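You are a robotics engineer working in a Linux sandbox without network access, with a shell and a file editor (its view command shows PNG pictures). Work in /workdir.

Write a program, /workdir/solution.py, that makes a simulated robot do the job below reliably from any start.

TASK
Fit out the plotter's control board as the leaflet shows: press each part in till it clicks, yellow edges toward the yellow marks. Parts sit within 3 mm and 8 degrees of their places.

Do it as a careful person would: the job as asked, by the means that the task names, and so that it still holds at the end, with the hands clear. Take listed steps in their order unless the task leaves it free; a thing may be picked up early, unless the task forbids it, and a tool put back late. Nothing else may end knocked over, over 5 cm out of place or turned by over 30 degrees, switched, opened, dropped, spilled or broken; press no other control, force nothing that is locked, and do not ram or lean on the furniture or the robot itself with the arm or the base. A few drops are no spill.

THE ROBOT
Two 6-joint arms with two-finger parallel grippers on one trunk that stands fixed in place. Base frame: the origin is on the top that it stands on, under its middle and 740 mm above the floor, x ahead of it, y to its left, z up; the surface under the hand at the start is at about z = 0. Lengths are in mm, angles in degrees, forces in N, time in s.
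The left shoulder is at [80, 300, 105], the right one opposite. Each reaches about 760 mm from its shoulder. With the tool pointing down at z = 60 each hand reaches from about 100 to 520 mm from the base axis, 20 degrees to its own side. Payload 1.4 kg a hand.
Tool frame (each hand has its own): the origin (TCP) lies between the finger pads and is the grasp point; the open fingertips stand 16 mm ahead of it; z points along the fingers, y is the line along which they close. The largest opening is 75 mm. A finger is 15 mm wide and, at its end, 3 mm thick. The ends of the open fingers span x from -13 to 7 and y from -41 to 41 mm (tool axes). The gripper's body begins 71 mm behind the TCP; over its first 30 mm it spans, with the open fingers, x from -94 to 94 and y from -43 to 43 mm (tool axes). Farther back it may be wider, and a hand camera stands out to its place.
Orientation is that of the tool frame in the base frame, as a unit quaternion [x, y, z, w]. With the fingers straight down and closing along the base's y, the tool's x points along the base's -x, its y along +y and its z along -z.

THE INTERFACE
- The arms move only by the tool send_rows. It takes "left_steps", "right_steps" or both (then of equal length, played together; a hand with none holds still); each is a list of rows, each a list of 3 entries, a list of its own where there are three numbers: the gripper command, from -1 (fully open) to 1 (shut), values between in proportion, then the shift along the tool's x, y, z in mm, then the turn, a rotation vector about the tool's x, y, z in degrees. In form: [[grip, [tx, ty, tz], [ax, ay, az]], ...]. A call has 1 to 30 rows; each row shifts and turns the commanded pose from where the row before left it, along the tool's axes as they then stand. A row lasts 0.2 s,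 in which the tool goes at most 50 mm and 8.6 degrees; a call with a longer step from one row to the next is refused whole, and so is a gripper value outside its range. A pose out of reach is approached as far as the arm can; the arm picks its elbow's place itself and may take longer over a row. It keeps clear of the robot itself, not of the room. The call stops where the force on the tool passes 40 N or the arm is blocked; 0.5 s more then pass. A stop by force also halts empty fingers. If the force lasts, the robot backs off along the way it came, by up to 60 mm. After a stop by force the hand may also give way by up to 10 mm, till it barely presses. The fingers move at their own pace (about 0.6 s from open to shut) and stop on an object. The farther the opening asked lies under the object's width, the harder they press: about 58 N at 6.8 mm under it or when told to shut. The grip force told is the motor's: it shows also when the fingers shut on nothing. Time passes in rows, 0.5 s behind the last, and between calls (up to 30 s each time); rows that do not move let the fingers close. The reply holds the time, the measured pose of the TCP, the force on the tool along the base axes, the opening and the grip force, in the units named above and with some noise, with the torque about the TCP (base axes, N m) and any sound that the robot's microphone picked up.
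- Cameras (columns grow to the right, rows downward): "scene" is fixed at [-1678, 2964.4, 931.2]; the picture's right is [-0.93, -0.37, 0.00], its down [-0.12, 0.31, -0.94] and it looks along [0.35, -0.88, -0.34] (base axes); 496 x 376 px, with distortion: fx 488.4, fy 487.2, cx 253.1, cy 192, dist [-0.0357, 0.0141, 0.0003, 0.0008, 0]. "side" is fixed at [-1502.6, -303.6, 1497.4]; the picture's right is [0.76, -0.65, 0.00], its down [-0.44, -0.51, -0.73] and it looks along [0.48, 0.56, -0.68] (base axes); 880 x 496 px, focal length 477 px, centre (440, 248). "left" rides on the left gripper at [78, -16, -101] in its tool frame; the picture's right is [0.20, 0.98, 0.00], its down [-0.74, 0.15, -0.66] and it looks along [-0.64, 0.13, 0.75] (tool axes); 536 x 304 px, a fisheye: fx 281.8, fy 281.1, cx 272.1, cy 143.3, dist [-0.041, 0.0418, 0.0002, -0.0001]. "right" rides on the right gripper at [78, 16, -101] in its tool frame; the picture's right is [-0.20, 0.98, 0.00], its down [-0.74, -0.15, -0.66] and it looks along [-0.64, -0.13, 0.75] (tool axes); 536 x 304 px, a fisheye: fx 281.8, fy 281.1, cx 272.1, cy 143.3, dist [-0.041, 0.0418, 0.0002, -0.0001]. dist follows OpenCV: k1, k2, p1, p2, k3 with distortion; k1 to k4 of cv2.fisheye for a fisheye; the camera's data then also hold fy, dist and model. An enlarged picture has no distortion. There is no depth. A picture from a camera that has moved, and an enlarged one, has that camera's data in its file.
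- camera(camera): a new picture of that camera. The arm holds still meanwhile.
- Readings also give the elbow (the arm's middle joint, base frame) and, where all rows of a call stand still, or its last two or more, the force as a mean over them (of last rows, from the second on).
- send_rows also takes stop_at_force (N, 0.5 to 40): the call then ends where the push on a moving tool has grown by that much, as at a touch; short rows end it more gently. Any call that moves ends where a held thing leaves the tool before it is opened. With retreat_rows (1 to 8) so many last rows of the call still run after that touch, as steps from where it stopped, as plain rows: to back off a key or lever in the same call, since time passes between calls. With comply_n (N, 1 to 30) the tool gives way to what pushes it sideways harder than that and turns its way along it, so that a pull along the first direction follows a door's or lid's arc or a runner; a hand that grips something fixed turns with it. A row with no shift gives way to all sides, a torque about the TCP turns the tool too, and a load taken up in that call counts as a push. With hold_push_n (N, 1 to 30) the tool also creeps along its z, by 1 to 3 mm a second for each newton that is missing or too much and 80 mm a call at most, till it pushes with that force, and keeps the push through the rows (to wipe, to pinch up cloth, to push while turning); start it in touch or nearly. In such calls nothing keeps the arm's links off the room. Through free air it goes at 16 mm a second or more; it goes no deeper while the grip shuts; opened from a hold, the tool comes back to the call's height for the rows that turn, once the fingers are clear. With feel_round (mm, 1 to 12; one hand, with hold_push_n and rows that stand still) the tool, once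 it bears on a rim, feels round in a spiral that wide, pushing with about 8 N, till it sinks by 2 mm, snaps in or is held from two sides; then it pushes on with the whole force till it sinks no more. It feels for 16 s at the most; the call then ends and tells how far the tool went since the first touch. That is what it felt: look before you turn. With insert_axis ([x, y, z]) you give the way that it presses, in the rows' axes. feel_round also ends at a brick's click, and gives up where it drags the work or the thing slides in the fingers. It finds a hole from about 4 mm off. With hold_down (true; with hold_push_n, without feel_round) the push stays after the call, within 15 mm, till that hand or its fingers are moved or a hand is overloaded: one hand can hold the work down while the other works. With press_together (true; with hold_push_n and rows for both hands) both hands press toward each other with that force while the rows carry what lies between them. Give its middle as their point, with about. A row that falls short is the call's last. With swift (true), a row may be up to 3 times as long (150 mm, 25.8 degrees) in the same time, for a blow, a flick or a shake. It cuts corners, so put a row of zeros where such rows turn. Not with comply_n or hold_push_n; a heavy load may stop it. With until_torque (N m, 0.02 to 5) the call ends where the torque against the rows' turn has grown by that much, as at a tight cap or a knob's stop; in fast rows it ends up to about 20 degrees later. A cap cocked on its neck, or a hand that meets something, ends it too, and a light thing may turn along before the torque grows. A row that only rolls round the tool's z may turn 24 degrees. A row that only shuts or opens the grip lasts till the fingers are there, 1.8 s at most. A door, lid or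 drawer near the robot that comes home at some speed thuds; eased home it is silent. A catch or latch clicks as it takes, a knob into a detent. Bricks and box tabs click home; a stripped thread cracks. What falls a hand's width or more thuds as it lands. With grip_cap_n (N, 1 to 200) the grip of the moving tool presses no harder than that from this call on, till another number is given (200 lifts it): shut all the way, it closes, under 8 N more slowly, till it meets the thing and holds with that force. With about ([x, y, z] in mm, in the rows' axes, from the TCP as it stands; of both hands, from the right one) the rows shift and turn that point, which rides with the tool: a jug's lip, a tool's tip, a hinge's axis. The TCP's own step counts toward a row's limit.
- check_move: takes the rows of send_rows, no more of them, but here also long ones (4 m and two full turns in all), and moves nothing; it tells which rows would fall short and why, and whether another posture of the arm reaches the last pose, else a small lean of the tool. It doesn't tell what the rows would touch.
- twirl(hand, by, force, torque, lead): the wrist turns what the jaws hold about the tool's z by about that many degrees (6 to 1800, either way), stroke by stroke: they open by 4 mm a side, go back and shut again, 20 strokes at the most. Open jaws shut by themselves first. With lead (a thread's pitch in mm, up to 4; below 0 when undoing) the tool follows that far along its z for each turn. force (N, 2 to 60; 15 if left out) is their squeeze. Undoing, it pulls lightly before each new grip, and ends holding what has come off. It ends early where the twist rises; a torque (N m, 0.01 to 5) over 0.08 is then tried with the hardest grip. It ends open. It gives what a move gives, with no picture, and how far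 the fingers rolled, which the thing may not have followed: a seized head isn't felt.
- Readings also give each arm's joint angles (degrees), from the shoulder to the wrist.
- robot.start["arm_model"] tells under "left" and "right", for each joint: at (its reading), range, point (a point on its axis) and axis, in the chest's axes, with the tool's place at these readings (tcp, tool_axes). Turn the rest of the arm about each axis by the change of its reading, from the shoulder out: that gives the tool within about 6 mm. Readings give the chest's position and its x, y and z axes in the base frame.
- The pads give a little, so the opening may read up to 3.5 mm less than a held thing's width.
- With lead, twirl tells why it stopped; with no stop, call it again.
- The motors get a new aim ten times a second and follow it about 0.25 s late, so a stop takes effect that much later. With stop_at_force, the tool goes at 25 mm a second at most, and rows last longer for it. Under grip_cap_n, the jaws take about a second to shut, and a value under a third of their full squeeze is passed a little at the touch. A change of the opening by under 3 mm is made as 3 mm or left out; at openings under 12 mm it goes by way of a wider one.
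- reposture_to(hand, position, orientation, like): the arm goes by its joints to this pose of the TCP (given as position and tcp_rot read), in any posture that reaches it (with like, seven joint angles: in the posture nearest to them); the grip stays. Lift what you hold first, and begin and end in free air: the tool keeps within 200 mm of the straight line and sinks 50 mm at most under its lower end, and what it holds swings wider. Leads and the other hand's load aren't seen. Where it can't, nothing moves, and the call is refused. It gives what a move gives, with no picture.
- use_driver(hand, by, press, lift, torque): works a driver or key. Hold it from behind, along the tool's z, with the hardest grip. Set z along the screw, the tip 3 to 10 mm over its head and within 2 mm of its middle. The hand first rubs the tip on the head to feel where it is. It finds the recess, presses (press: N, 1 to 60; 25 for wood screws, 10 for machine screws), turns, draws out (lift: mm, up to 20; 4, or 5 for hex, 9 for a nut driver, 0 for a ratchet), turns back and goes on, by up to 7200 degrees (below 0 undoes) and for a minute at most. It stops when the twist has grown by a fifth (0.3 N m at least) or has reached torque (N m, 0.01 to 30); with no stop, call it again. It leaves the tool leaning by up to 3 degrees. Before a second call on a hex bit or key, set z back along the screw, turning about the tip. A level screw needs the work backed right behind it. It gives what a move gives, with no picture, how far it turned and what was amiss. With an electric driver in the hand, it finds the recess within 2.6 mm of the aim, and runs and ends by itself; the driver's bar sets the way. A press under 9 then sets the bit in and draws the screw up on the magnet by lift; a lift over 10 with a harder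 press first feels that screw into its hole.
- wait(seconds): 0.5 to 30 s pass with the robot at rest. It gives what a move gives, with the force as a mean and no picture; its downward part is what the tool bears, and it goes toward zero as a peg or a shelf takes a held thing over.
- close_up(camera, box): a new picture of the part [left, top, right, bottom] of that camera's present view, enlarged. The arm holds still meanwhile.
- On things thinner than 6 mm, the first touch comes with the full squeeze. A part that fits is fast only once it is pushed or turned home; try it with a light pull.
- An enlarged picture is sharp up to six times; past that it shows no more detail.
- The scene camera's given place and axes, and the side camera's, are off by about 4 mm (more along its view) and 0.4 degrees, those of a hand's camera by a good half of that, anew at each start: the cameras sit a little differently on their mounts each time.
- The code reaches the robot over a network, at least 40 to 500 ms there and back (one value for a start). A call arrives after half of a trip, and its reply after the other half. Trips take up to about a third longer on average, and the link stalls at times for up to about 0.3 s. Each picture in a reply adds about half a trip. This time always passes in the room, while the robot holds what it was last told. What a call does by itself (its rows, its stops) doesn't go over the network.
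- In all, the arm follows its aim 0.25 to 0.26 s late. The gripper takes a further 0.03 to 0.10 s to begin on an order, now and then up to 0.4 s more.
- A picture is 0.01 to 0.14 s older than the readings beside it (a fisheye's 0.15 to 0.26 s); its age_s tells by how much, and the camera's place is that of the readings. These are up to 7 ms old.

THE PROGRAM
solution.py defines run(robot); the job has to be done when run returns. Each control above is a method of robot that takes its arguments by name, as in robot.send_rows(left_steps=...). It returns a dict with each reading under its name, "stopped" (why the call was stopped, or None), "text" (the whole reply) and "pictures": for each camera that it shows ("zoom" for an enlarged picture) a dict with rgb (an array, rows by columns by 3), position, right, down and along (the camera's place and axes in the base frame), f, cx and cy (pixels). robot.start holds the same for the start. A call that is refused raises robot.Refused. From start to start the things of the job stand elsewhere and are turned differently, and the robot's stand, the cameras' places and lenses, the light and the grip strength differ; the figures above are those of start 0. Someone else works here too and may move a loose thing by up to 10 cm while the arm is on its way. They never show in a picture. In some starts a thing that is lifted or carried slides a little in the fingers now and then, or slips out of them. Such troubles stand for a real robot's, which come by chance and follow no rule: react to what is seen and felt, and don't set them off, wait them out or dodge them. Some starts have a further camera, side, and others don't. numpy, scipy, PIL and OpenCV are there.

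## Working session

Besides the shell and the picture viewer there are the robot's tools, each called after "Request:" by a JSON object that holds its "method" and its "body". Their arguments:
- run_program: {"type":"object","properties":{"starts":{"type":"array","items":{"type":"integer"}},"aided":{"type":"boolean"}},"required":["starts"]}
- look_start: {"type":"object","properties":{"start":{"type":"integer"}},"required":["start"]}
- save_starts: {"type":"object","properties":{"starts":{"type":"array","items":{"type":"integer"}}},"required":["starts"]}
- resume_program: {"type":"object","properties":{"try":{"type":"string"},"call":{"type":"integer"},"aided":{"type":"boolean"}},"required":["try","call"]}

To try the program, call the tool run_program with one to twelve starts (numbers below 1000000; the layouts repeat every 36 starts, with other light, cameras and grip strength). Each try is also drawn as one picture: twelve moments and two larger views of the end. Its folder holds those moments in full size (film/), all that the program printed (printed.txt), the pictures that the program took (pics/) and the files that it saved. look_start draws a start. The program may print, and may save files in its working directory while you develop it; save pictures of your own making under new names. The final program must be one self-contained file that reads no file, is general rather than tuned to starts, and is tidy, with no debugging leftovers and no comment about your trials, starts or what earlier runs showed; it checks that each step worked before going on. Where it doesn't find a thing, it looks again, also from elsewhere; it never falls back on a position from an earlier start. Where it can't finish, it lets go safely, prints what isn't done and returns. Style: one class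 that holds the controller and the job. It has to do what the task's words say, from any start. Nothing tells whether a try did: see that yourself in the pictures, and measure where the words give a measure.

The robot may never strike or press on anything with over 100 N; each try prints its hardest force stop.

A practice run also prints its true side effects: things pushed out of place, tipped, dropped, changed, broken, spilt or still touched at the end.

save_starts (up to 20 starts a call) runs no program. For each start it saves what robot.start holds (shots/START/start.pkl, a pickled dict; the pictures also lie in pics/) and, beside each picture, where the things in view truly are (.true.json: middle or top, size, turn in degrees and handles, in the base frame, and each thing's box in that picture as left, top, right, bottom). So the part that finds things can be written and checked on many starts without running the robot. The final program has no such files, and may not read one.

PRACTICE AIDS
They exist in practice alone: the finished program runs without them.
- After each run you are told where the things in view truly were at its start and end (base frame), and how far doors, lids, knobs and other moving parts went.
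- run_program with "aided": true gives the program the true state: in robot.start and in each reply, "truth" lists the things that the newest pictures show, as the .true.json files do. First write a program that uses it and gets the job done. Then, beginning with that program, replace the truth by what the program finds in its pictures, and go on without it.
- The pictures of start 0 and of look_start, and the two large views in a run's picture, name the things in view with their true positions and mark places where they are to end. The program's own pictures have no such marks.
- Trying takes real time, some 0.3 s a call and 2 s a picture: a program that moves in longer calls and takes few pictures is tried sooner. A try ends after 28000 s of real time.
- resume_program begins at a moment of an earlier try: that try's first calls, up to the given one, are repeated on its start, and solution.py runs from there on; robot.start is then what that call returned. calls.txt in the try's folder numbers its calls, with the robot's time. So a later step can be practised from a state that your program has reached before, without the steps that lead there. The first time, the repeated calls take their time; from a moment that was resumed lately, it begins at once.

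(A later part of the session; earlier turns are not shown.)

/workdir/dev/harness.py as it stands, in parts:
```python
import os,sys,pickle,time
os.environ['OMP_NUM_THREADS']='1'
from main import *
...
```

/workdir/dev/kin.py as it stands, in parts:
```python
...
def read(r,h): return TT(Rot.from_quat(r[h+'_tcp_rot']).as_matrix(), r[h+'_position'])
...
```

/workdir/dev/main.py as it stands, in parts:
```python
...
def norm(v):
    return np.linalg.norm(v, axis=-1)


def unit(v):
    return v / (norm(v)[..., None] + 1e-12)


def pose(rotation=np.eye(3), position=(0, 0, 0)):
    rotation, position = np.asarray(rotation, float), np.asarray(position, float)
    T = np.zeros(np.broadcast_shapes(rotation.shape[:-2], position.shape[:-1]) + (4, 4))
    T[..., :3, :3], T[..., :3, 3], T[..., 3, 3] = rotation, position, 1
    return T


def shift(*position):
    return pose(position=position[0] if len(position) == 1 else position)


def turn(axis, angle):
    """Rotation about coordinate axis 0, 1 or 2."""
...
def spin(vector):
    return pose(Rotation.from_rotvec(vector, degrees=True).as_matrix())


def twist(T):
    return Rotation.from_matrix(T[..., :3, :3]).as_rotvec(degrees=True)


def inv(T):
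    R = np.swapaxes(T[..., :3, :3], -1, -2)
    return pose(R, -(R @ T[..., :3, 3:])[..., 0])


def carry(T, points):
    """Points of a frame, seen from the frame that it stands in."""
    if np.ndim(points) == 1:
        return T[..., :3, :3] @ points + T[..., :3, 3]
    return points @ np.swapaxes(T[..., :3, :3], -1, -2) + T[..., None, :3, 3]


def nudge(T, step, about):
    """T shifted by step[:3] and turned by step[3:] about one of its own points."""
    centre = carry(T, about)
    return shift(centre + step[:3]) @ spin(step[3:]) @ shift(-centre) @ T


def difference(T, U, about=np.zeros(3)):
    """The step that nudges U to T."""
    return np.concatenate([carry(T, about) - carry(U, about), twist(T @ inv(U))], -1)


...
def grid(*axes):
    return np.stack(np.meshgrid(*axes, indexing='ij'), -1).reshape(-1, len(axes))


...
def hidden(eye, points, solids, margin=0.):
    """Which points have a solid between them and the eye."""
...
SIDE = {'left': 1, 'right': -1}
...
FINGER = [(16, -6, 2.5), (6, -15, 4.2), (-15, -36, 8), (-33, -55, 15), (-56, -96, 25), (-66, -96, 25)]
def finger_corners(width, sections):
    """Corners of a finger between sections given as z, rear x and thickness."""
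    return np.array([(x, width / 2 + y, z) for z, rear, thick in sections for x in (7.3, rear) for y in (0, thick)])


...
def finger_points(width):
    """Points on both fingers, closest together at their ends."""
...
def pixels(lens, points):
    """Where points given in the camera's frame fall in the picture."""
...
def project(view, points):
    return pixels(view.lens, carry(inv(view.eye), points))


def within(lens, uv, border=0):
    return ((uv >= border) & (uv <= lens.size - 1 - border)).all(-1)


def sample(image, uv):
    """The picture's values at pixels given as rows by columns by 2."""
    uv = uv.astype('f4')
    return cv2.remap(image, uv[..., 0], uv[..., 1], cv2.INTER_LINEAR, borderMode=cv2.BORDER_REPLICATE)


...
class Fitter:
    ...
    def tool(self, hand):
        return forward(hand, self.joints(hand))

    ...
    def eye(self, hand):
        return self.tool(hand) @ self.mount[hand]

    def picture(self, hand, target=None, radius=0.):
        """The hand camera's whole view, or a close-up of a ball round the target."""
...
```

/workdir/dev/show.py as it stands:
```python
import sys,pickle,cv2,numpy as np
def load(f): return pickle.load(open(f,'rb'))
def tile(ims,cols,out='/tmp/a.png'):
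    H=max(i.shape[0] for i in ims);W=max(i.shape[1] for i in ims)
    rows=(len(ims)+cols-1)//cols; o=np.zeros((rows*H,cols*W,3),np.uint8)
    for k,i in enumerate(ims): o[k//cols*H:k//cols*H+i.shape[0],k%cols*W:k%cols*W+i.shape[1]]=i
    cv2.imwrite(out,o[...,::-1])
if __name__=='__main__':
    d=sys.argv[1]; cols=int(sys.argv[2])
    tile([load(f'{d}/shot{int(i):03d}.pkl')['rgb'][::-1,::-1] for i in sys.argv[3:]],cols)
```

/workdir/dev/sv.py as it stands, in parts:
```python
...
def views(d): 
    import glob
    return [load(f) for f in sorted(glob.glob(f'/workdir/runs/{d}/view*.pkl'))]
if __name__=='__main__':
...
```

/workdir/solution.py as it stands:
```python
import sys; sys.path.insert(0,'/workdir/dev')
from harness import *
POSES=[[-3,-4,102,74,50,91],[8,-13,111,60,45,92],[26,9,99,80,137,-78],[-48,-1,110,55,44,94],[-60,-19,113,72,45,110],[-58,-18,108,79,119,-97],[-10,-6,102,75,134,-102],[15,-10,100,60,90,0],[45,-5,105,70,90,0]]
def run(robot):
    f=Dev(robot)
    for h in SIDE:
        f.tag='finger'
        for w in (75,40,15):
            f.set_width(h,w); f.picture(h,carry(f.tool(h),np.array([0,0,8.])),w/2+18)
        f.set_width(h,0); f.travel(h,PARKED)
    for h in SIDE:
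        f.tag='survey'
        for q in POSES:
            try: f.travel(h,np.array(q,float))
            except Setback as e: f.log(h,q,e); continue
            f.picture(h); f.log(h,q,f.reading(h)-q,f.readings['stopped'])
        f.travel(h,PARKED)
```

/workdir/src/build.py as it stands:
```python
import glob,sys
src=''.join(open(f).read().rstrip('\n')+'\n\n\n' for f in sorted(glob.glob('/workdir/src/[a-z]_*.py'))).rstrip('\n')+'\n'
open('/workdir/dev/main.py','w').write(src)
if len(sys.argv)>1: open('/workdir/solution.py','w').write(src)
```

```bash
cd /workdir/src; cat > b_shape.py <<'E'
# ---------------------------------------------------------------- shapes made of blocks

# Looks of each material after white balance on the bench top: how common it is, the mean of
# (log brightness, red minus blue, green excess) and the six entries of the spread's Cholesky factor.
LOOKS = {
#LOOKS
}
MATERIALS = [*LOOKS, 'metal', 'pins', 'none']
M = Record(**{name: index for index, name in enumerate(MATERIALS)})


def span(middle, size):
    return middle - size / 2, middle + size / 2


def block(material, x, y, z, bevel=0., axis=-1):
    """A box, or a cylinder along the given axis; an extent is two ends or a centred size."""
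    return MATERIALS.index(material), [span(0, e) if np.isscalar(e) else e for e in (x, y, z)], bevel, axis


CREASE, FLAT, CURVED = range(3)


def block_edges(low, high, bevel, axis, step):
    """Samples of a block's edges: point, tangent, the two faces' normals, rounding and sort."""
    middle, half, axes = (low + high) / 2, (high - low) / 2 - bevel, np.eye(3)
    flat = half.min() + bevel < .03

    def spaced(length):
        count = int(max(length, 0) / step + .5)
        return (np.arange(count) + .5) / max(count, 1) * 2 - 1

    if axis >= 0:
        along, u, v, radius = axes[axis], axes[axis - 1], axes[axis - 2], half[axis - 1]
        for a in np.pi * spaced(2 * np.pi * radius):
            out = np.cos(a) * u + np.sin(a) * v
            for s in (1,) if flat else (1, -1):
                yield middle + radius * out + s * half * along, np.cross(along, out), s * along, out, bevel, int(flat)
        for a, s in itertools.product(spaced(2 * half[axis]), (1, -1)):
            yield middle + a * half * along, s * along, u, v, radius + bevel, CURVED
        return
    for k, s, t in itertools.product(range(3), (1, -1), (1, -1)):
        if not (flat and (s if half[k - 1] < half[k - 2] else t) < 0):
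            u, v = s * axes[k - 1], t * axes[k - 2]
            for a in spaced(2 * half[k] - .6):
                yield middle + half * (u + v) + a * (half[k] - .3) * axes[k], axes[k], u, v, bevel, int(flat)


def make_shape(blocks, step):
    material, extent, bevel, axis = map(np.array, zip(*blocks))
    low, high = extent[..., 0].astype(float), extent[..., 1].astype(float)
    samples = [(*edge, k) for k in range(len(blocks)) if material[k] != M.pins
               for edge in block_edges(low[k], high[k], bevel[k], axis[k], step)]
    edges = Record(**dict(zip(('point', 'tangent', 'u', 'v', 'rounding', 'sort', 'block'), map(np.array, zip(*samples)))))
    bulky = (high - low).min(1) > .6
    centre = (low.min(0) + high.max(0)) / 2
    return Record(material=np.append(material, M.none), low=low, high=high, axis=axis, edges=edges, centre=centre,
                  radius=norm(high.max(0) - centre), solids=np.array([*map(cuboid, low[bulky], high[bulky])]),
                  corners=np.concatenate([grid(*e) for e in extent[bulky]]), cache={})


def cast(shape, eye, rays, skip=None):
    """For each ray: how far along it the shape is met, which block (-1 for none) and which face."""
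    rays = np.where(np.abs(rays) < 1e-6, 1e-6, rays).astype('f4')
    low, high = (shape.low - eye).astype('f4'), (shape.high - eye).astype('f4')
    a, b = low.T[:, None] / rays.T[..., None], high.T[:, None] / rays.T[..., None]
    enter, leave = np.minimum(a, b), np.maximum(a, b)
    for k in np.nonzero(shape.axis >= 0)[0]:
        across = [shape.axis[k] - 1, shape.axis[k] - 2]
        (x, y), (dx, dy), radius = (low + high)[k, across] / 2, rays[:, across].T, (high - low)[k, across[0]] / 2
        square = dx * dx + dy * dy
        middle, depth = (dx * x + dy * y) / square, radius ** 2 / square - ((dx * y - dy * x) / square) ** 2
        depth = np.sign(depth) * np.sqrt(np.abs(depth))
        enter[across, :, k], leave[across, :, k] = middle - depth, middle + depth
    near, each = enter.max(0), np.arange(len(rays))
    near[(near > leave.min(0)) | (near < 0)] = np.inf
    if skip is not None:
        near[each, skip] = np.inf
    first = near.argmin(1)
    return near[each, first], np.where(np.isfinite(near[each, first]), first, -1), enter[:, each, first].argmax(0)


def outline(shape, eye, wanted=None):
    """The edge samples that show from an eye in the shape's frame, with the materials on both sides."""
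    e = shape.edges
    toward = unit(eye - e.point)
    a, b = (e.u * toward).sum(1) > 0, (e.v * toward).sum(1) > 0
    out = np.cross(e.tangent, toward)
    shows = (a | b | (e.sort != CREASE)) & (norm(out) > .15)
    out = unit(out) * np.where(e.sort == CURVED, 1, np.sign((out * (e.u + e.v)).sum(1)))[:, None]
    point = e.point + e.rounding[:, None] * np.where((a & b & (e.sort == CREASE))[:, None], (e.u + e.v) * .5 ** .5, out)
    i = np.nonzero(shows if wanted is None else shows & wanted(point))[0]
    i = i[cast(shape, eye, point[i] - eye, e.block[i])[0] > 1 - .25 / norm(point[i] - eye)]
    beyond = .35 + .42 * (e.rounding * (e.sort != CURVED))[i, None]
    _, inner, inner_face = cast(shape, eye, point[i] - eye - .35 * out[i])
    _, outer, outer_face = cast(shape, eye, point[i] - eye + beyond * out[i])
    inner, outer = shape.material[inner], shape.material[outer]
    keep = ((inner != outer) | (inner_face != outer_face)) & (inner != M.pins) & (outer != M.pins)
    i = i[keep]
    return Record(index=i, point=point[i], tangent=e.tangent[i], out=out[i], inner=inner[keep], outer=outer[keep])
E
cat > d_seeing.py <<'E'
# ---------------------------------------------------------------- colours and edges

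BENCH = np.array([100., 132, 156])


def bench_colour(pictures):
    """The usual colour of the blue bench top in some pictures of one camera."""
    rgb = np.concatenate([picture[::3, ::3].reshape(-1, 3) for picture in pictures]).astype(float)
    red, green, blue = rgb.T
    return np.median(rgb[(blue > 1.25 * red) & (green > 1.1 * red) & (blue > green) & (green > 70)], 0)


def tones(rgb):
    red, green, blue = np.moveaxis(rgb + 8, -1, 0)
    total = red + green + blue
    return np.stack([np.log(total / 3), (red - blue) / total, (2 * green - red - blue) / total], -1)


@lru_cache(None)
def colour_table():
    """For each colour and material, how far the colour speaks for that material (-1 to 1)."""
    tone = tones(grid(*[(np.arange(64) + .5) ** 2 / 64 ** 2 * 290] * 3))
    density = []
    for look in LOOKS.values():
        spread = np.zeros((3, 3))
        spread[np.tril_indices(3)] = look[4:]
        distance = (((tone - look[1:4]) @ np.linalg.inv(spread).T) ** 2).sum(1)
        density.append((1 + distance / 12) ** -7.5 / np.diag(spread).prod())
    density, common = np.array(density, 'f4').T, np.array([look[0] for look in LOOKS.values()], 'f4')
    others = (density @ common)[:, None] - density * common + .5
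    return np.c_[(density - others) / (density + others), np.zeros((len(tone), 3), 'f4')].T.copy()


def evidence(view, material, blur=0.):
    """A map of how far each pixel speaks for a material."""
    if 'colour' not in view.cache:
        level = np.minimum(np.sqrt(cv2.GaussianBlur(view.rgb * view.gain.astype('f4'), (0, 0), .7) / 290) * 64, 63).astype(int)
        view.cache['colour'] = level @ (4096, 64, 1)
    if (material, blur) not in view.cache:
        sharp = colour_table()[material][view.cache['colour']]
        view.cache[material, blur] = cv2.GaussianBlur(sharp, (0, 0), blur) if blur else sharp
    return view.cache[material, blur]


def contrast(view, blur):
    """The picture in channels whose steps count alike as edges."""
    if blur not in view.cache:
        mix = np.float32([[.4, .5, .1], [1.4, -1.4, 0], [.7, .7, -1.4]])
        view.cache[blur] = cv2.GaussianBlur(np.sqrt(view.rgb.astype('f4') + 6) @ mix.T, (0, 0), blur)
    return view.cache[blur]


def shows(view, points, border=3, margin=.7):
    """Which points lie in the picture with nothing of the robot or other known things before them."""
    local = carry(inv(view.eye), points)
    seen = (local[:, 2] > 20) & within(view.lens, pixels(view.lens, local), border)
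    seen[seen] = ~hidden(view.eye[:3, 3], points[seen], view.blockers, margin)
    return seen


def find_edges(view, points, tangents, reach):
    """For points on expected edges: the offset in pixels to the nearest clear edge, its weight,
    and how the offset changes as the point moves."""
    uv = project(view, points)
    along = unit(project(view, points + .1 * tangents) - uv)
    normal, step = along[:, ::-1] * (-1, 1), max(.7, reach / 8)
    offsets = np.arange(-14, 15) * step
    line, image = uv[:, None] + offsets[:, None] * normal[:, None], contrast(view, 1. if step < 1.5 else 2.)
    profile = sum(sample(image, line + s * (2 * step + 1) * along[:, None]) for s in (-1, 0, 1)) / 3
    slope = norm(profile[:, 2:] - profile[:, :-2]) / (2 * step) ** .5
    before, here, after = slope[:, :-2], slope[:, 1:-1], slope[:, 2:]
    offsets = offsets[2:-2] + step * np.clip((after - before) / (4 * here - 2 * after - 2 * before + 1e-6), -.5, .5)
    strength = ((here >= before) & (here > after)) * here ** 2 / (here ** 2 + .35 ** 2)
    best = np.arange(len(uv)), (strength * np.exp(-.5 * (offsets / reach) ** 2)).argmax(1)
    rate = ((project(view, points[:, None] + .1 * np.eye(3)) - uv[:, None]) * normal[:, None]).sum(2) / .1
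    return offsets[best], strength[best], rate


def seen_outline(shape, T, view):
    return outline(shape, carry(inv(T), view.eye[:3, 3]), lambda points: shows(view, carry(T, points)))


def belief(T, shift_error, turn_error):
    """A pose with the inverse covariance of its error, as a nudge about the shape's centre."""
    return Record(T=T, weight=np.diag(np.r_[np.ones(3) * shift_error, np.ones(3) * turn_error] ** -2.), fit=0., count=0)


def loosened(known, shift_error, turn_error):
    spread = np.linalg.inv(known.weight) + np.linalg.inv(belief(known.T, shift_error, turn_error).weight)
    return Record(**{**vars(known), 'weight': np.linalg.inv(spread)})


def refine(shape, views, prior, start=None, reaches=(16, 10, 6, 4, 3, 2)):
    """Fits a shape's pose to the edges in some views. The result's fit is the share of edges that were found."""
    T = prior.T if start is None else start
    for reach in reaches:
        rows = []
        for view in views:
            lines = seen_outline(shape, T, view)
            if len(lines.index) > 5:
                points = carry(T, lines.point)
                offset, strength, rate = find_edges(view, points, lines.tangent @ T[:3, :3].T, reach)
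                turning = np.radians(np.cross(points - carry(T, shape.centre), rate))
                rows.append(np.c_[offset, strength, np.where(lines.inner == lines.outer, .4, 1), rate, turning])
        if not rows:
            return Record(T=T, weight=prior.weight, fit=0., count=0)
        rows = np.concatenate(rows)
        (offset, strength, trust), J = rows[:, :3].T, rows[:, 3:]
        drift, step = difference(prior.T, T, shape.centre), np.zeros(6)
        for _ in range(5):
            w = strength * trust / (1 + ((offset - J @ step) / (.4 * reach)) ** 2) ** 2 / reach ** 2
            weight = (J.T * w) @ J + prior.weight
            step = np.linalg.solve(weight, (J.T * w) @ offset + prior.weight @ drift)
        T = nudge(T, step, shape.centre)
    fit = np.average(strength * np.exp(-.5 * ((offset - J @ step) / 1.5) ** 2), weights=trust)
    return Record(T=T, weight=weight, fit=float(fit), count=len(offset))


def swarm(points, materials, signs, views, T, spreads, random, about=np.zeros(3), size=1500, rounds=7):
    """Searches round T for the pose at which tinted points fall on their colours."""
    mean, spread, best = np.zeros(6), np.diag(np.square(spreads)), None
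    for _ in range(rounds):
        steps = mean + random.normal(size=(size, 6)) @ np.linalg.cholesky(spread + 1e-6 * np.eye(6)).T
        poses = pose(position=carry(T, about) + steps[:, :3]) @ spin(steps[:, 3:]) @ pose(T[:3, :3]) @ shift(-about)
        score = np.zeros(size)
        for view in views:
            uv = pixels(view.lens, carry(inv(view.eye) @ poses, points).astype('f4'))
            inside = within(view.lens, uv)
            for material in np.unique(materials):
                pick = materials == material
                score += (sample(masked(view, material), uv[:, pick]) * inside[:, pick]) @ signs[pick]
        elite = steps[np.argsort(-score)[:size // 30]]
        if best is None or score.max() > best[0]:
            best = score.max(), poses[score.argmax()]
        mean, spread = elite[:10].mean(0), 1.2 * np.cov(elite.T)
    return best[1], best[0] / np.abs(signs).sum()


def masked(view, material):
    """The evidence for a material, with none where the robot's own hand fills the picture."""
    if 'clear' not in view.cache:
        view.cache['clear'] = np.ones(view.rgb.shape[:2], 'f4')
        for a, s in itertools.product(range(len(FINGER) - 1), (1, -1)):
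            corners = finger_corners(view.width, FINGER[a:a + 2]) * (1, s, 1)
            hull = cv2.convexHull(project(view, carry(view.tool, corners)).clip(-5000, 5000).astype('i4'))
            cv2.fillConvexPoly(view.cache['clear'], hull, 0)
    return evidence(view, material, 1.5) * view.cache['clear']
E
cat > e_things.py <<'E'
# ---------------------------------------------------------------- the things of the job

BOARD_TOP = 10.6
SOCKET_TOP = 9.3


def socket(material, x, y, width, depth, slots, marked=True):
    blocks = [block(material, span(x, width), span(y, depth), (0, SOCKET_TOP))]
    blocks += [block('metal', span(x + a, w), span(y + b, d), span(SOCKET_TOP, .02)) for a, b, w, d in slots]
    if marked:
        blocks.append(block('yellow', span(x, width + .4), span(y - depth / 2 - 3.4, 5.3), (0, .01)))
    return blocks


@lru_cache(None)
def board_shape():
    """The board's frame has y away from the yellow marks and z = 0 on its top."""
    blocks = [block('pcb', 225, 150, (-1.6, 0))]
    for x in (-80, -35, 10):
        blocks += socket('green', x, 52, 24.3, 11.2, [(0, 0, 20.4, 7.2)])
        blocks += socket('black', x, 6, 18, 23.15, [(s * 6.35, 0, 1.56, 19.2) for s in (1, -1)])
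    blocks += socket('orange', 66, 52, 14.9, 11.2, [(0, 0, 10.8, 7.2)])
    blocks += socket('black', -66, -42, 41, 20.6, [(0, s * 7.62, 37.1, 1.56) for s in (1, -1)])
    blocks += socket('black', 12, -42, 23.2, 30.3, [(0, s * 12.5, 19.3, 1.56) for s in (1, -1)])
    blocks += socket('black', 50, 6, 18.6, 5.1, [(s * 4.6, 0, 5.7, 1.3) for s in (1, -1)], False)
    blocks += socket('black', 90, 6, 10.4, 18.1, [(0, s * 6.5, 6.5, 1.3) for s in (1, -1)])
    blocks += [block('metal', span(80, 14), span(-42, 14), (0, 7.7), .4),
               block('metal', span(80, 5.8), span(-42, 5.8), (7.7, 18.9), 0, 2)]
    return make_shape(blocks, 2.)
E
cat > looks.txt <<'E'
    'table': (.4, 4.9, -.135, .02, .2, 0, .025, 0, 0, .015),
    'pink': (.08, 5.15, .14, -.14, .2, 0, .05, 0, 0, .04),
    'pcb': (.1, 4.2, 0, .35, .35, 0, .06, 0, 0, .15),
    'yellow': (.03, 4.9, .42, .2, .3, 0, .08, 0, 0, .08),
    'white': (.05, 5.35, .045, .02, .2, 0, .03, 0, 0, .02),
    'grey': (.05, 4.6, .02, .01, .25, 0, .04, 0, 0, .02),
    'black': (.1, 3.8, .01, 0, .35, 0, .05, 0, 0, .03),
    'green': (.03, 4.6, -.03, .55, .3, 0, .05, 0, 0, .12),
    'orange': (.02, 4.7, .52, -.1, .3, 0, .08, 0, 0, .06),
    'red': (.02, 4.5, .38, -.36, .3, 0, .1, 0, -.08, .04),
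    'purple': (.02, 4.9, -.08, -.35, .3, 0, .04, 0, 0, .12),
    'blue': (.02, 4.4, -.3, -.12, .3, 0, .08, 0, 0, .05),
E
python3 - <<'E'
s=open('/workdir/src/build.py').read()
s=s.replace("open('/workdir/dev/main.py'","src=src.replace('#LOOKS\\n',open('/workdir/src/looks.txt').read())\nopen('/workdir/dev/main.py'",1)
open('/workdir/src/build.py','w').write(s)
E
python3 build.py; cd ../dev; cat > dv.py <<'E'
import os
os.environ['OMP_NUM_THREADS']='1'
import sys,time,glob,pickle,json
from main import *
from show import tile,load
cv2.setNumThreads(1)
np.set_printoptions(suppress=True,precision=2,linewidth=170)
def views(d,gain=True):
    V=[load(f) for f in sorted(glob.glob(f'/workdir/runs/{d}/view*.pkl'))]
    for h in SIDE:
        if V and not hasattr(V[0],'gain'): g=BENCH/bench_colour([v.rgb for v in V if v.hand==h])
        else: continue
        for v in V:
            if v.hand==h: v.gain_=g
    for v in V:
        if hasattr(v,'gain_'): v.gain=v.gain_
    return V
def draw(v,items,scale=1.,label=None,r=1.):
    im=cv2.resize(v.rgb,None,fx=scale,fy=scale,interpolation=cv2.INTER_CUBIC if scale>=1 else cv2.INTER_AREA)
    for sh,T in items:
        o=seen_outline(sh,T,v)
        for u in (project(v,carry(T,o.point))+.5)*scale-.5: cv2.circle(im,tuple((u*16).astype(int).tolist()),int(16*r),(255,0,255),-1,cv2.LINE_AA,4)
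    im=np.ascontiguousarray(im[::-1,::-1])
    if label is not None: cv2.putText(im,str(label),(3,16),0,.5,(255,255,0),1,cv2.LINE_AA)
    return im
E
cat > t1.py <<'E'
from dv import *
B=board_shape(); rng=np.random.default_rng(0)
def tints(shape,main,step):
    lo,hi=shape.low.min(0),shape.high.max(0)
    P=grid(np.linspace(lo[0]+4,hi[0]-4,9),np.linspace(lo[1]+4,hi[1]-4,7),[0.]); d,k,_=cast(shape,Z*5000,P-Z*5000); P=P[shape.material[k]==main]
    ring=np.r_[grid(np.linspace(lo[0],hi[0],9),(lo[1]-7,hi[1]+7),[0.]),grid((lo[0]-7,hi[0]+7),np.linspace(lo[1],hi[1],7),[0.])]
    k=[i for i in range(len(shape.low)) if shape.material[i] in (M.yellow,M.black,M.orange)]
    tops=np.c_[(shape.low+shape.high)[k,:2]/2,shape.high[k,2]]
    return np.r_[P,ring,tops],np.r_[[main]*(len(P)+len(ring)),shape.material[k]],np.r_[[1]*len(P),[-1]*len(ring),[1.5]*len(k)]
P,m,sg=tints(B,M.pcb,20); ims=[]
for s in (0,1,2,3,4,5,6,7,9,10):
    V=views(f'015_start{s}')
    for i in (14,23,7,16):
        if i>=len(V): continue
        v=V[i]; t=time.time()
        T,sc=swarm(P,m,sg,[v],shift(300,0,BOARD_TOP)@turn(2,-90),(50,150,10,2,2,6),rng,size=2500,rounds=9); t1=time.time()
        r=refine(B,[v],belief(T,30,10),reaches=(6,4,4,3,2,2))
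        print(s,i,'%.2f %.2f'%(sc,r.fit),r.count,r.T[:3,3],twist(r.T@turn(2,90)),'%.2f %.2f'%(t1-t,time.time()-t1))
        if s<4: ims.append(draw(v,[(B,r.T)],1,f'{s} {i}',.5))
tile(ims,4)
E
python3 t1.py
```

```text
0 14 0.70 0.75 1633 [329.92  32.72  13.54] [0.83 0.22 1.21] 0.47 0.21
0 23 0.68 0.66 1671 [319.38  39.81  21.77] [-0.41 -1.03  4.65] 0.30 0.22
0 7 0.61 0.76 1329 [324.59  30.15   9.2 ] [1.14 1.91 0.9 ] 0.27 0.18
0 16 0.57 0.73 1418 [329.15  30.66  14.95] [-0.75 -3.62  3.04] 0.30 0.19
1 14 0.67 0.72 1852 [ 322.85 -105.49   -0.14] [0.75 5.28 1.97] 0.30 0.23
1 23 0.71 0.76 1564 [ 321.65 -130.03   15.61] [-0.76  1.34 -2.78] 0.28 0.20
1 7 0.39 0.76 915 [ 312.98 -126.23   23.72] [-3.24  5.46  1.02] 0.29 0.13
1 16 0.34 0.77 873 [ 314.98 -120.24   14.17] [ 0.27  4.45 -1.6 ] 0.27 0.13
2 14 0.63 0.67 1593 [331.62 -74.32  20.8 ] [ 0.99 -2.32 -1.23] 0.27 0.20
2 23 0.70 0.74 1499 [325.26 -67.71  21.84] [0.65 0.7  0.82] 0.29 0.20
2 7 0.59 0.68 1399 [329.53 -66.35  -0.8 ] [ 1.37 -1.28 -0.49] 0.29 0.18
2 16 0.42 0.76 1236 [322.48 -67.07  20.17] [ 0.89 -0.75  0.74] 0.28 0.17
3 14 0.68 0.79 1588 [322.19  31.33  23.87] [-1.74  0.36  2.23] 0.27 0.20
3 23 0.68 0.76 1708 [318.07  30.24   9.27] [-1.9   1.31  5.11] 0.25 0.21
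3 7 0.61 0.78 1407 [321.16  27.15  27.2 ] [-0.97  1.3   1.21] 0.27 0.18
3 16 0.56 0.78 1473 [324.08  32.09   7.12] [-0.69 -1.32  3.22] 0.27 0.20
4 14 0.70 0.80 1354 [322.8  232.65  14.83] [ 0.53  1.72 -0.27] 0.27 0.18
4 7 0.15 0.84 170 [322.23 230.22  17.21] [-5.31 -3.03 -0.05] 0.26 0.05
4 16 0.08 0.00 0 [142.14 208.74  35.7 ] [-4.69  3.67 -2.97] 0.27 0.00
5 14 0.66 0.75 1917 [ 336.35 -183.19   32.73] [-2.64 -0.83  1.25] 0.27 0.24
5 23 0.73 0.72 1554 [ 321.85 -180.16   14.22] [-0.55  2.33 -1.55] 0.32 0.20
5 7 0.29 0.81 486 [ 334.31 -176.11   22.96] [-1.63 -1.88  1.45] 0.26 0.07
5 16 0.28 0.76 516 [ 315.06 -169.81   15.99] [ 3.42 -0.86 -1.54] 0.25 0.09
6 14 0.63 0.82 1512 [336.45  72.04  26.4 ] [-2.92 -3.34  7.77] 0.27 0.19
6 23 0.72 0.79 1894 [301.3   96.38  27.16] [ 1.27 -0.81  6.45] 0.25 0.23
6 7 0.47 0.79 986 [325.14  80.5   18.83] [0.36 1.8  5.42] 0.26 0.14
6 16 0.40 0.81 930 [323.28  89.93  27.57] [ 0.9  -6.61  4.58] 0.27 0.12
7 14 0.75 0.81 1948 [ 272.4  -137.15   39.62] [-4.07  0.64  1.53] 0.27 0.24
7 23 0.63 0.75 1365 [ 276.63 -150.67   13.75] [-5.23  5.16  1.89] 0.28 0.19
7 7 0.31 0.83 653 [ 277.86 -131.33   43.7 ] [-2.41 -0.65  0.29] 0.26 0.09
7 16 0.21 0.72 1222 [ 262.55 -126.81    9.28] [-1.    5.21  1.37] 0.26 0.16
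9 14 0.67 0.74 1919 [ 339.5  -177.15   30.17] [-2.84  0.45  3.74] 0.28 0.24
9 23 0.70 0.77 1632 [ 325.22 -167.35   22.09] [ 0.81 -0.78 -1.3 ] 0.28 0.22
9 7 0.22 0.85 314 [ 332.41 -176.83   29.21] [-0.15  0.74  3.1 ] 0.29 0.06
9 16 0.27 0.78 469 [ 325.55 -171.5    17.95] [ 0.79 -0.08 -0.87] 0.28 0.08
10 14 0.70 0.76 1576 [323.4   19.01  23.76] [-1.6  -0.09 -1.84] 0.27 0.20
10 23 0.67 0.71 1657 [321.31  22.07  17.32] [ 0.64  2.9  -1.99] 0.28 0.22
10 7 0.58 0.77 1425 [325.29  28.09  22.26] [-1.   -2.08 -1.98] 0.30 0.19
10 16 0.46 0.75 1255 [315.59  35.82  27.65] [ 2.07  3.54 -1.08] 0.29 0.17
```

View /tmp/a.png

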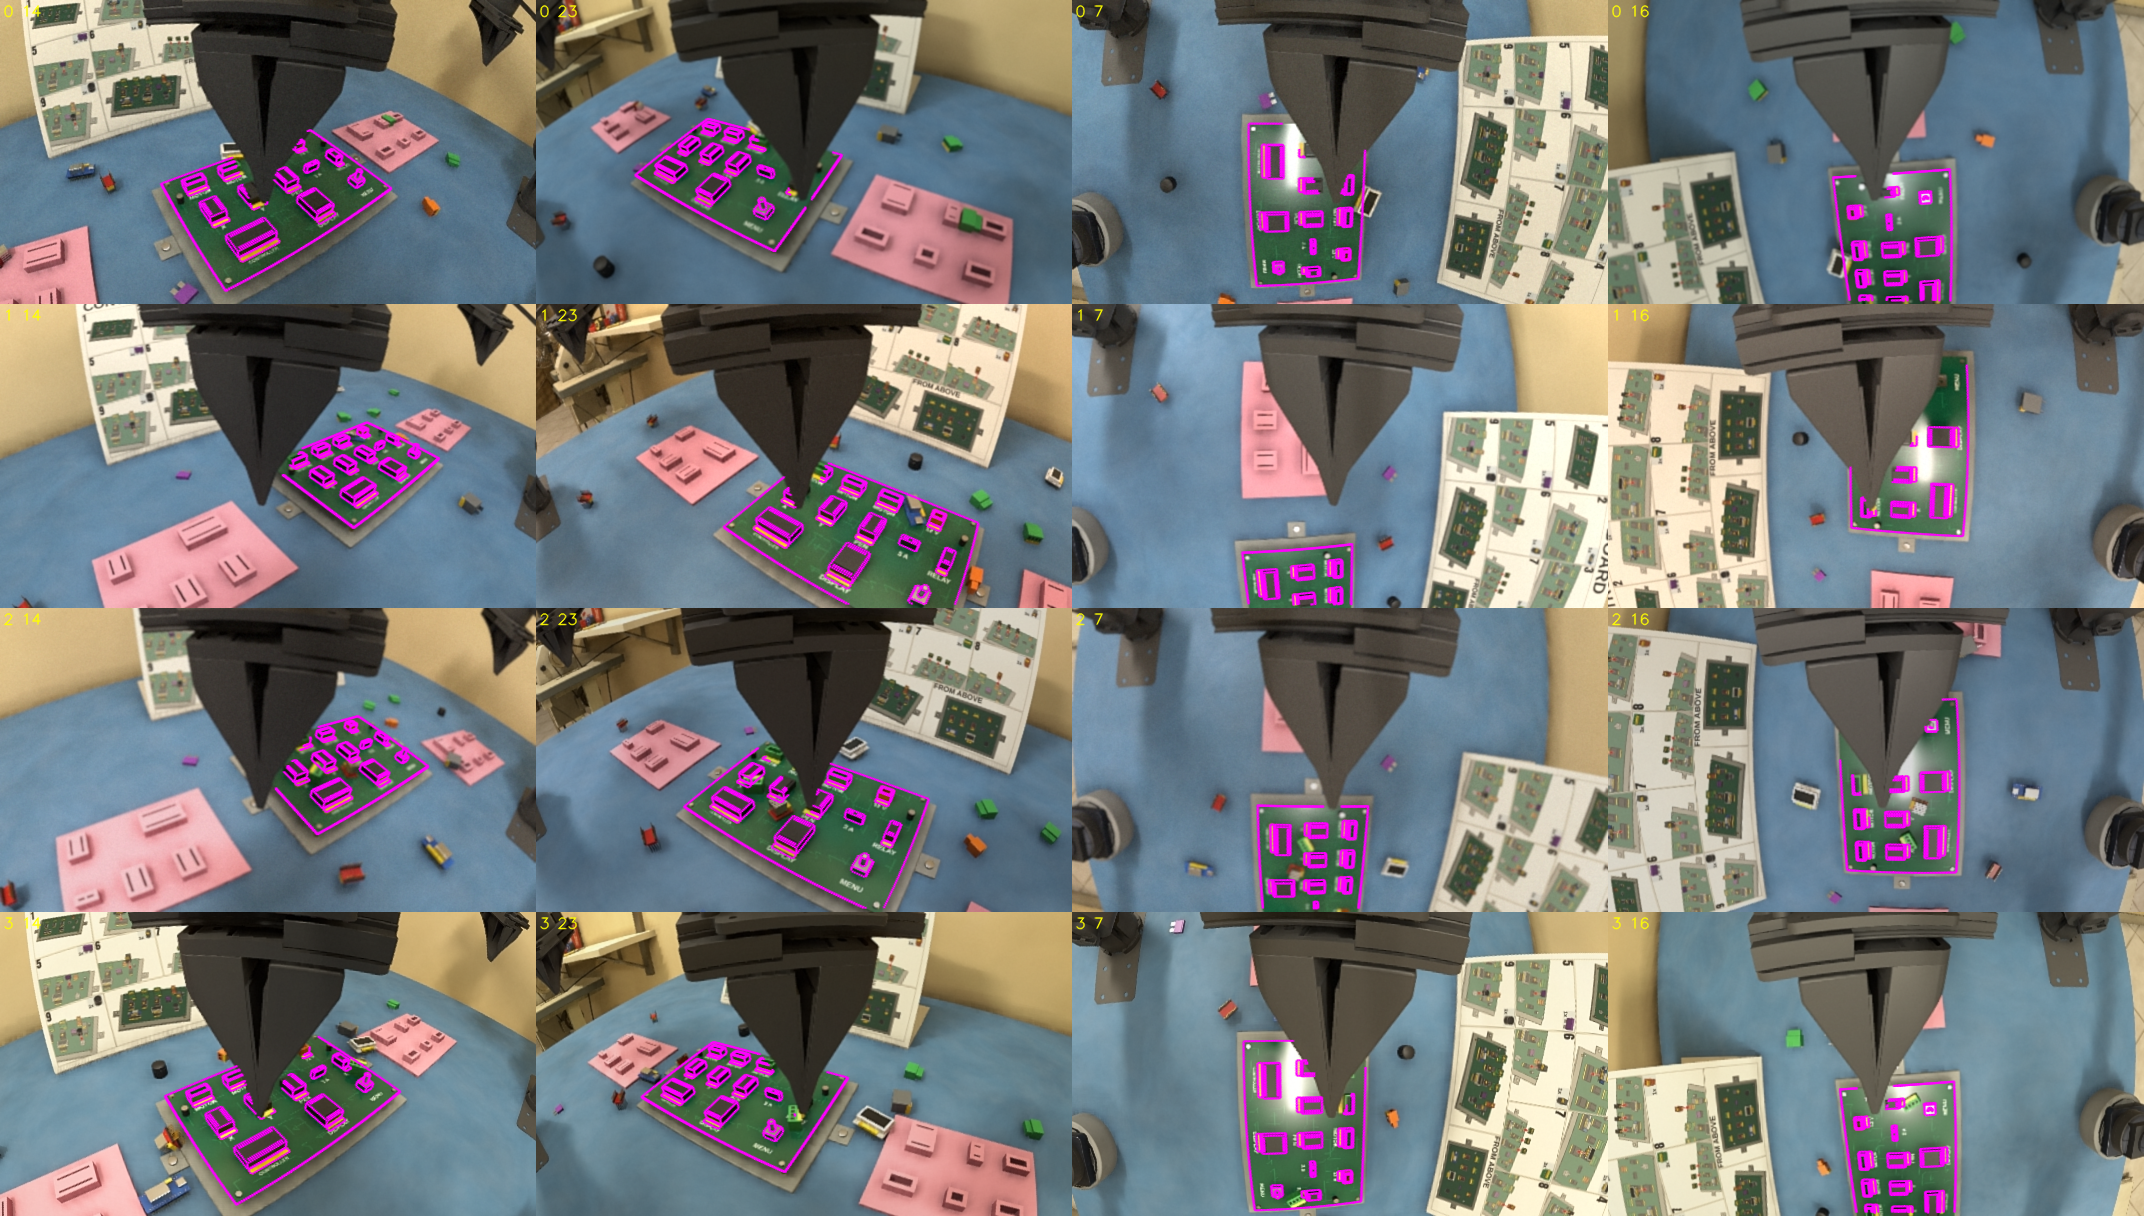

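```bash
cd /workdir/dev; cat > t2.py <<'E'
from dv import *
ims=[]
V=views('015_start3')
for i in range(6):
    v=V[i]; im=cv2.resize(np.clip((v.rgb/255.)**.6*255,0,255).astype('u1'),None,fx=1.25,fy=1.25,interpolation=cv2.INTER_CUBIC)
    P=carry(v.tool,finger_points(v.width))
    for u in (project(v,P)+.5)*1.25-.5: cv2.circle(im,tuple((u*16).astype(int).tolist()),20,(255,0,255),-1,cv2.LINE_AA,4)
    ims.append(im[::-1,::-1]); print(v.width)
tile(ims,3)
E
python3 t2.py
```

```text
75.1
40.0
14.9
75.1
40.0
14.9
```

View /tmp/a.png

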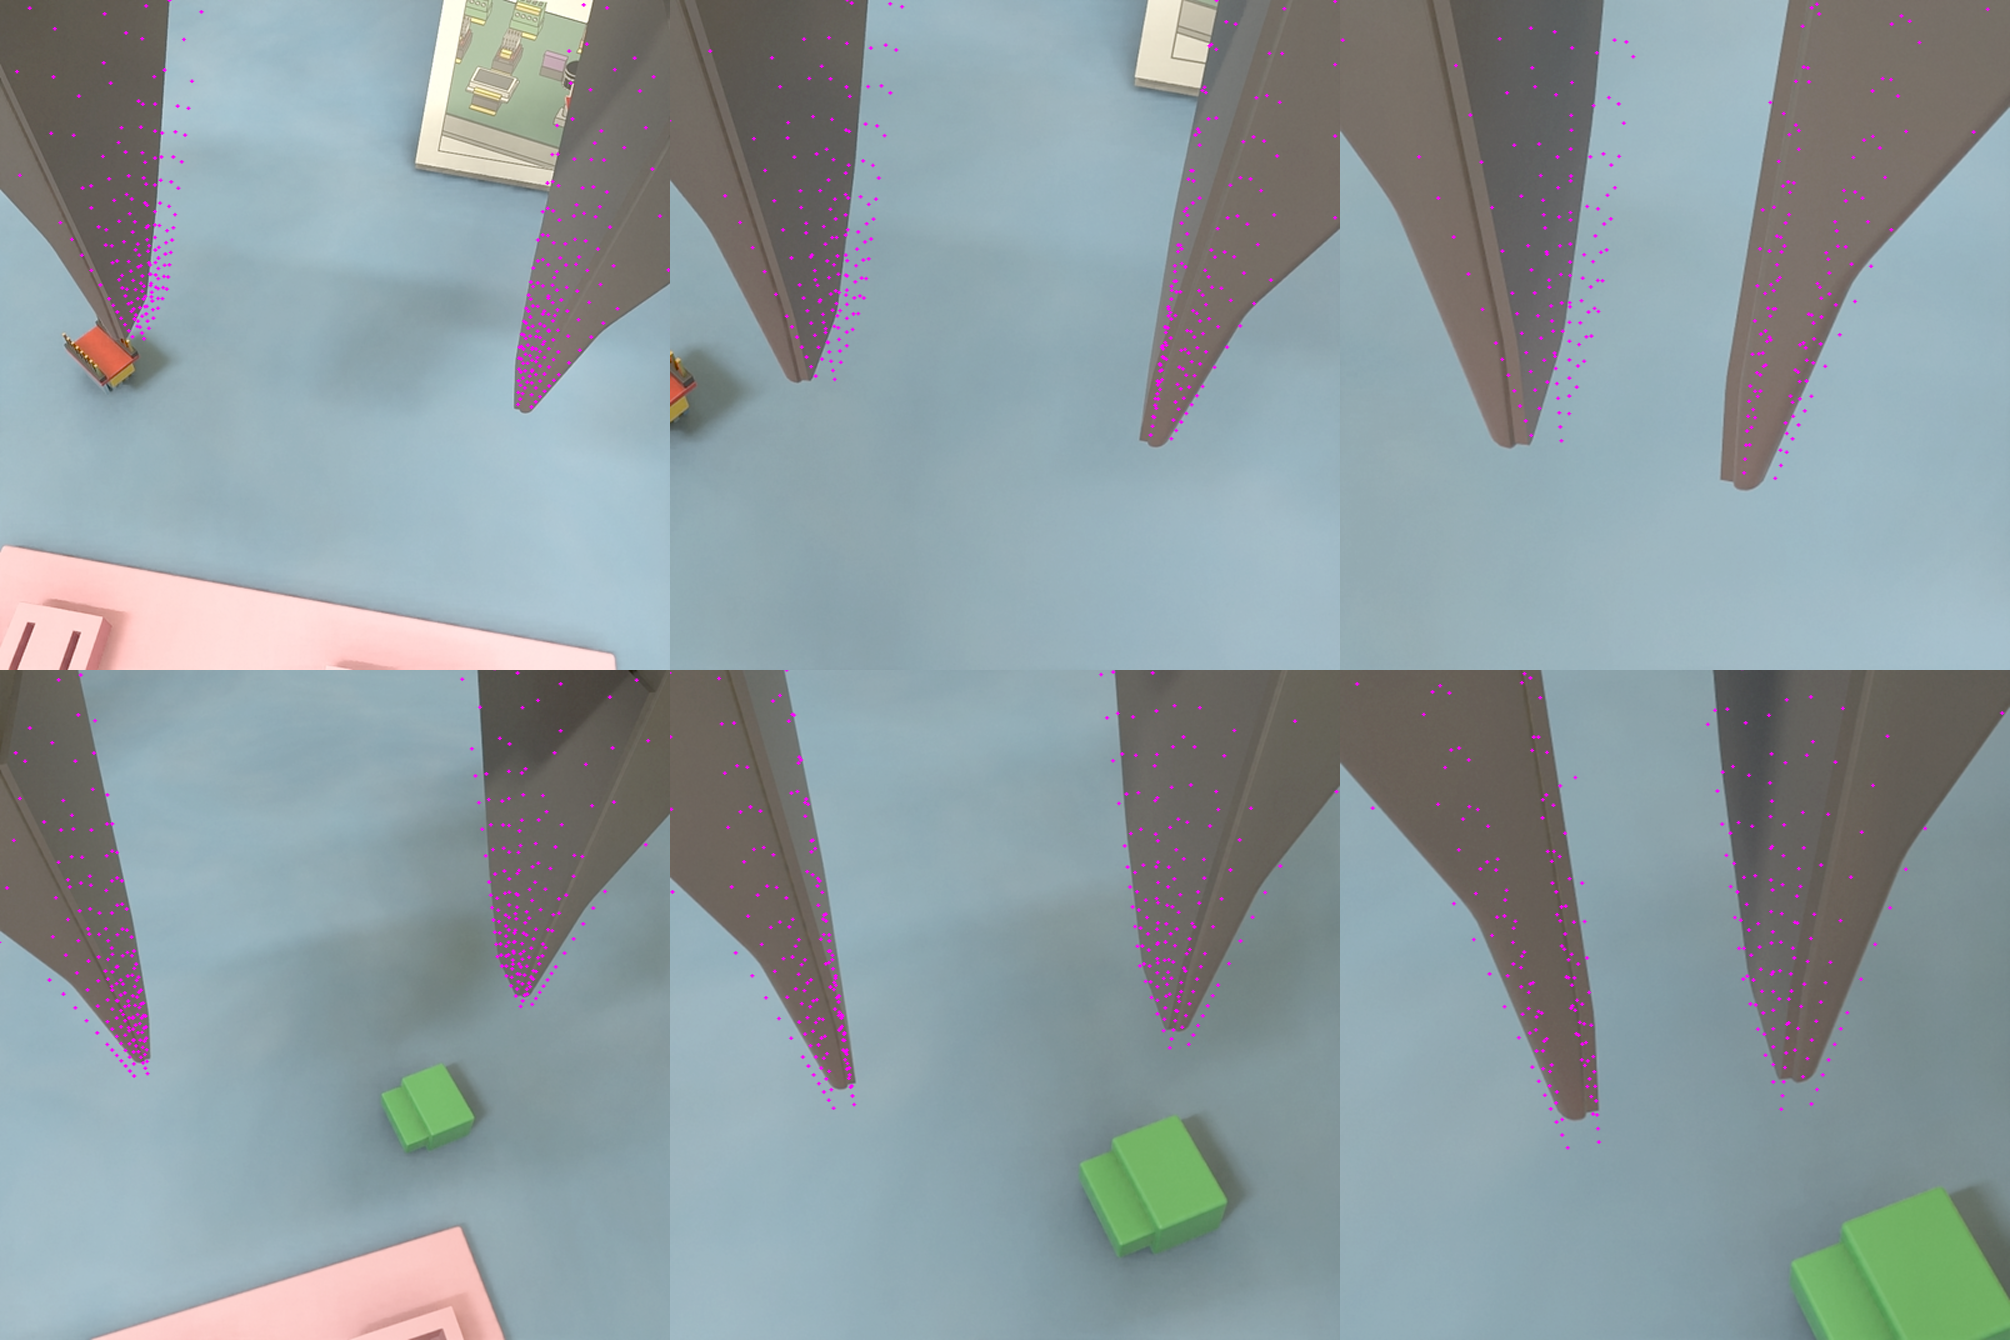

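```bash
cd /workdir/dev; cat > t3.py <<'E'
from dv import *
def lines(p,w,inner):
    t0,z1,t1,t2,t3,xd,xe,zt=p
    segs=[((7,t2,14),(7,t1,z1)),((7,t1,z1),(7,t3,-30)),((7,0,16),(7,1,16)),((7,1.5,zt),(7,2.2,zt))]
    out=[];
    for s in (1,-1):
        sg=segs+([((7,0,16),(xd,0,16)),((xd,0,16),(xe,0,-10))] if inner[s] else [])
        for k,(a,b) in enumerate(sg):
            a,b=np.array(a,float),np.array(b,float); n=(14,14,4,4,10,14)[k]
            for f in np.linspace(.15,.85,n): out.append(np.r_[(a+(b-a)*f+(0,w/2,0))*(1,s,1),unit(b-a)*(1,s,1)])
    return np.array(out)
p=np.array([0,-8,6,3,13,-6,-31,16.2])
D=[]
for s in (0,1,2,3,4,5,6,7,9,10):
    V=views(f'015_start{s}')
    for h,vs in (('left',V[:3]),('right',V[3:6])): D.append(dict(s=s,h=h,vs=vs,x=np.zeros(6)))
def meas(d,p,x,reach):
    R=[]
    for v in d['vs']:
        inner={s:(v.width/2+s*SIDE[v.hand]*16>6) for s in (1,-1)}
        T=v.tool@nudge(np.eye(4),x,np.array([78,-16*SIDE[v.hand],-101.])); L=lines(p,v.width,inner); P=carry(T,L[:,:3])
        ok=within(v.lens,project(v,P),3)
        o,st,rate=find_edges(v,P,L[:,3:]@T[:3,:3].T,reach); rate=rate@T[:3,:3]
        J=np.c_[rate,np.radians(np.cross(L[:,:3]-(78,-16*SIDE[v.hand],-101),rate))]
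        K=np.array([((lines(p+e*.01,v.width,inner)-L)[:,:3]*rate).sum(1)/.01 for e in np.eye(len(p))]).T
        R.append(np.c_[o,st*ok,J,K])
    return np.concatenate(R)
W0=np.diag([3.,3,3,.15,.15,.15])**2; W0=np.linalg.inv(W0)
def fit(d,p,x,reaches):
    for reach in reaches:
        R=meas(d,p,x,reach); o,st,J=R[:,0],R[:,1],R[:,2:8]; dx=np.zeros(6)
        for _ in range(5):
            w=st/(1+((o-J@dx)/(.4*reach))**2)**2/reach**2; dx=np.linalg.solve((J.T*w)@J+W0,(J.T*w)@o-W0@x)
        x=x+dx
    return x,np.mean(st*np.exp(-.5*((o-J@dx)/1.5)**2))
for d in D:
    d['x'],d['q']=max((fit(d,p,np.r_[a*.75,b,a*.65,0,0,0],(16,10,6,4)) for a in (-2,0,2) for b in (-2,0,2)),key=lambda r:r[1])
for it,reach in enumerate((8,6,4,3,2,2,2,2)):
    H=np.eye(len(p))*.1; g=np.zeros(len(p))
    for d in D:
        d['x'],d['q']=fit(d,p,d['x'],(reach,reach)); R=meas(d,p,d['x'],reach); o,st,J,K=R[:,0],R[:,1],R[:,2:8],R[:,8:]
        w=st/(1+(o/(.5*reach))**2)**2/reach**2; A=np.linalg.inv((J.T*w)@J+W0); B=(K.T*w)@J
        H+=(K.T*w)@K-B@A@B.T; g+=(K.T*w)@o-B@A@((J.T*w)@o-W0@d['x'])
    p=p+np.linalg.solve(H,g)
print(p)
for d in D: print(d['s'],d['h'],d['x'],'%.2f'%d['q'])
X_=np.array([d['x'] for d in D]); print(X_.mean(0),X_.std(0))
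pickle.dump({(d['s'],d['h']):d['x'] for d in D},open('mounts.pkl','wb'))
E
python3 t3.py
```

```text
[  0.   -10.8    7.77   3.37  15.81  -4.53 -25.75  16.76]
0 left [-2.65 -2.47  1.4   0.01  0.    0.03] 0.81
0 right [-1.49 -0.67 -2.77 -0.13 -0.02  0.07] 0.76
1 left [-1.71  1.49  0.67  0.02  0.04 -0.01] 0.86
1 right [ 0.11  2.23 -1.09  0.01  0.03 -0.13] 0.83
2 left [-2.13  0.89  1.31  0.04 -0.   -0.01] 0.82
2 right [-0.33 -4.02 -3.63 -0.09  0.03 -0.02] 0.73
3 left [ 3.99  1.15 -3.95 -0.12 -0.08 -0.01] 0.80
3 right [-2.81 -1.23  0.64 -0.4  -0.07  0.16] 0.83
4 left [-0.86 -1.15  0.71 -0.14 -0.12  0.1 ] 0.82
4 right [ 0.69  2.15 -2.46  0.03 -0.04  0.12] 0.79
5 left [-5.29  1.64  1.05  0.19 -0.08 -0.08] 0.88
5 right [-0.72 -0.41 -1.99 -0.12 -0.15  0.  ] 0.80
6 left [-4.38  0.85  1.54  0.05 -0.1  -0.08] 0.90
6 right [ 1.55  0.18 -2.79 -0.09  0.03 -0.03] 0.80
7 left [ 1.78 -3.04 -4.81  0.03 -0.02 -0.12] 0.82
7 right [-1.92 -1.61 -3.33 -0.09  0.02 -0.11] 0.76
9 left [ 2.3  -1.13 -1.62  0.02 -0.13 -0.12] 0.80
9 right [-0.38  0.2  -3.9  -0.13 -0.07  0.06] 0.81
10 left [-3.86  2.39 -2.6  -0.15  0.06  0.09] 0.85
10 right [ 2.92 -2.06 -4.65 -0.21  0.01  0.08] 0.79
[-0.76 -0.23 -1.61 -0.06 -0.03  0.  ] [2.41 1.8  2.15 0.12 0.06 0.08]
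```

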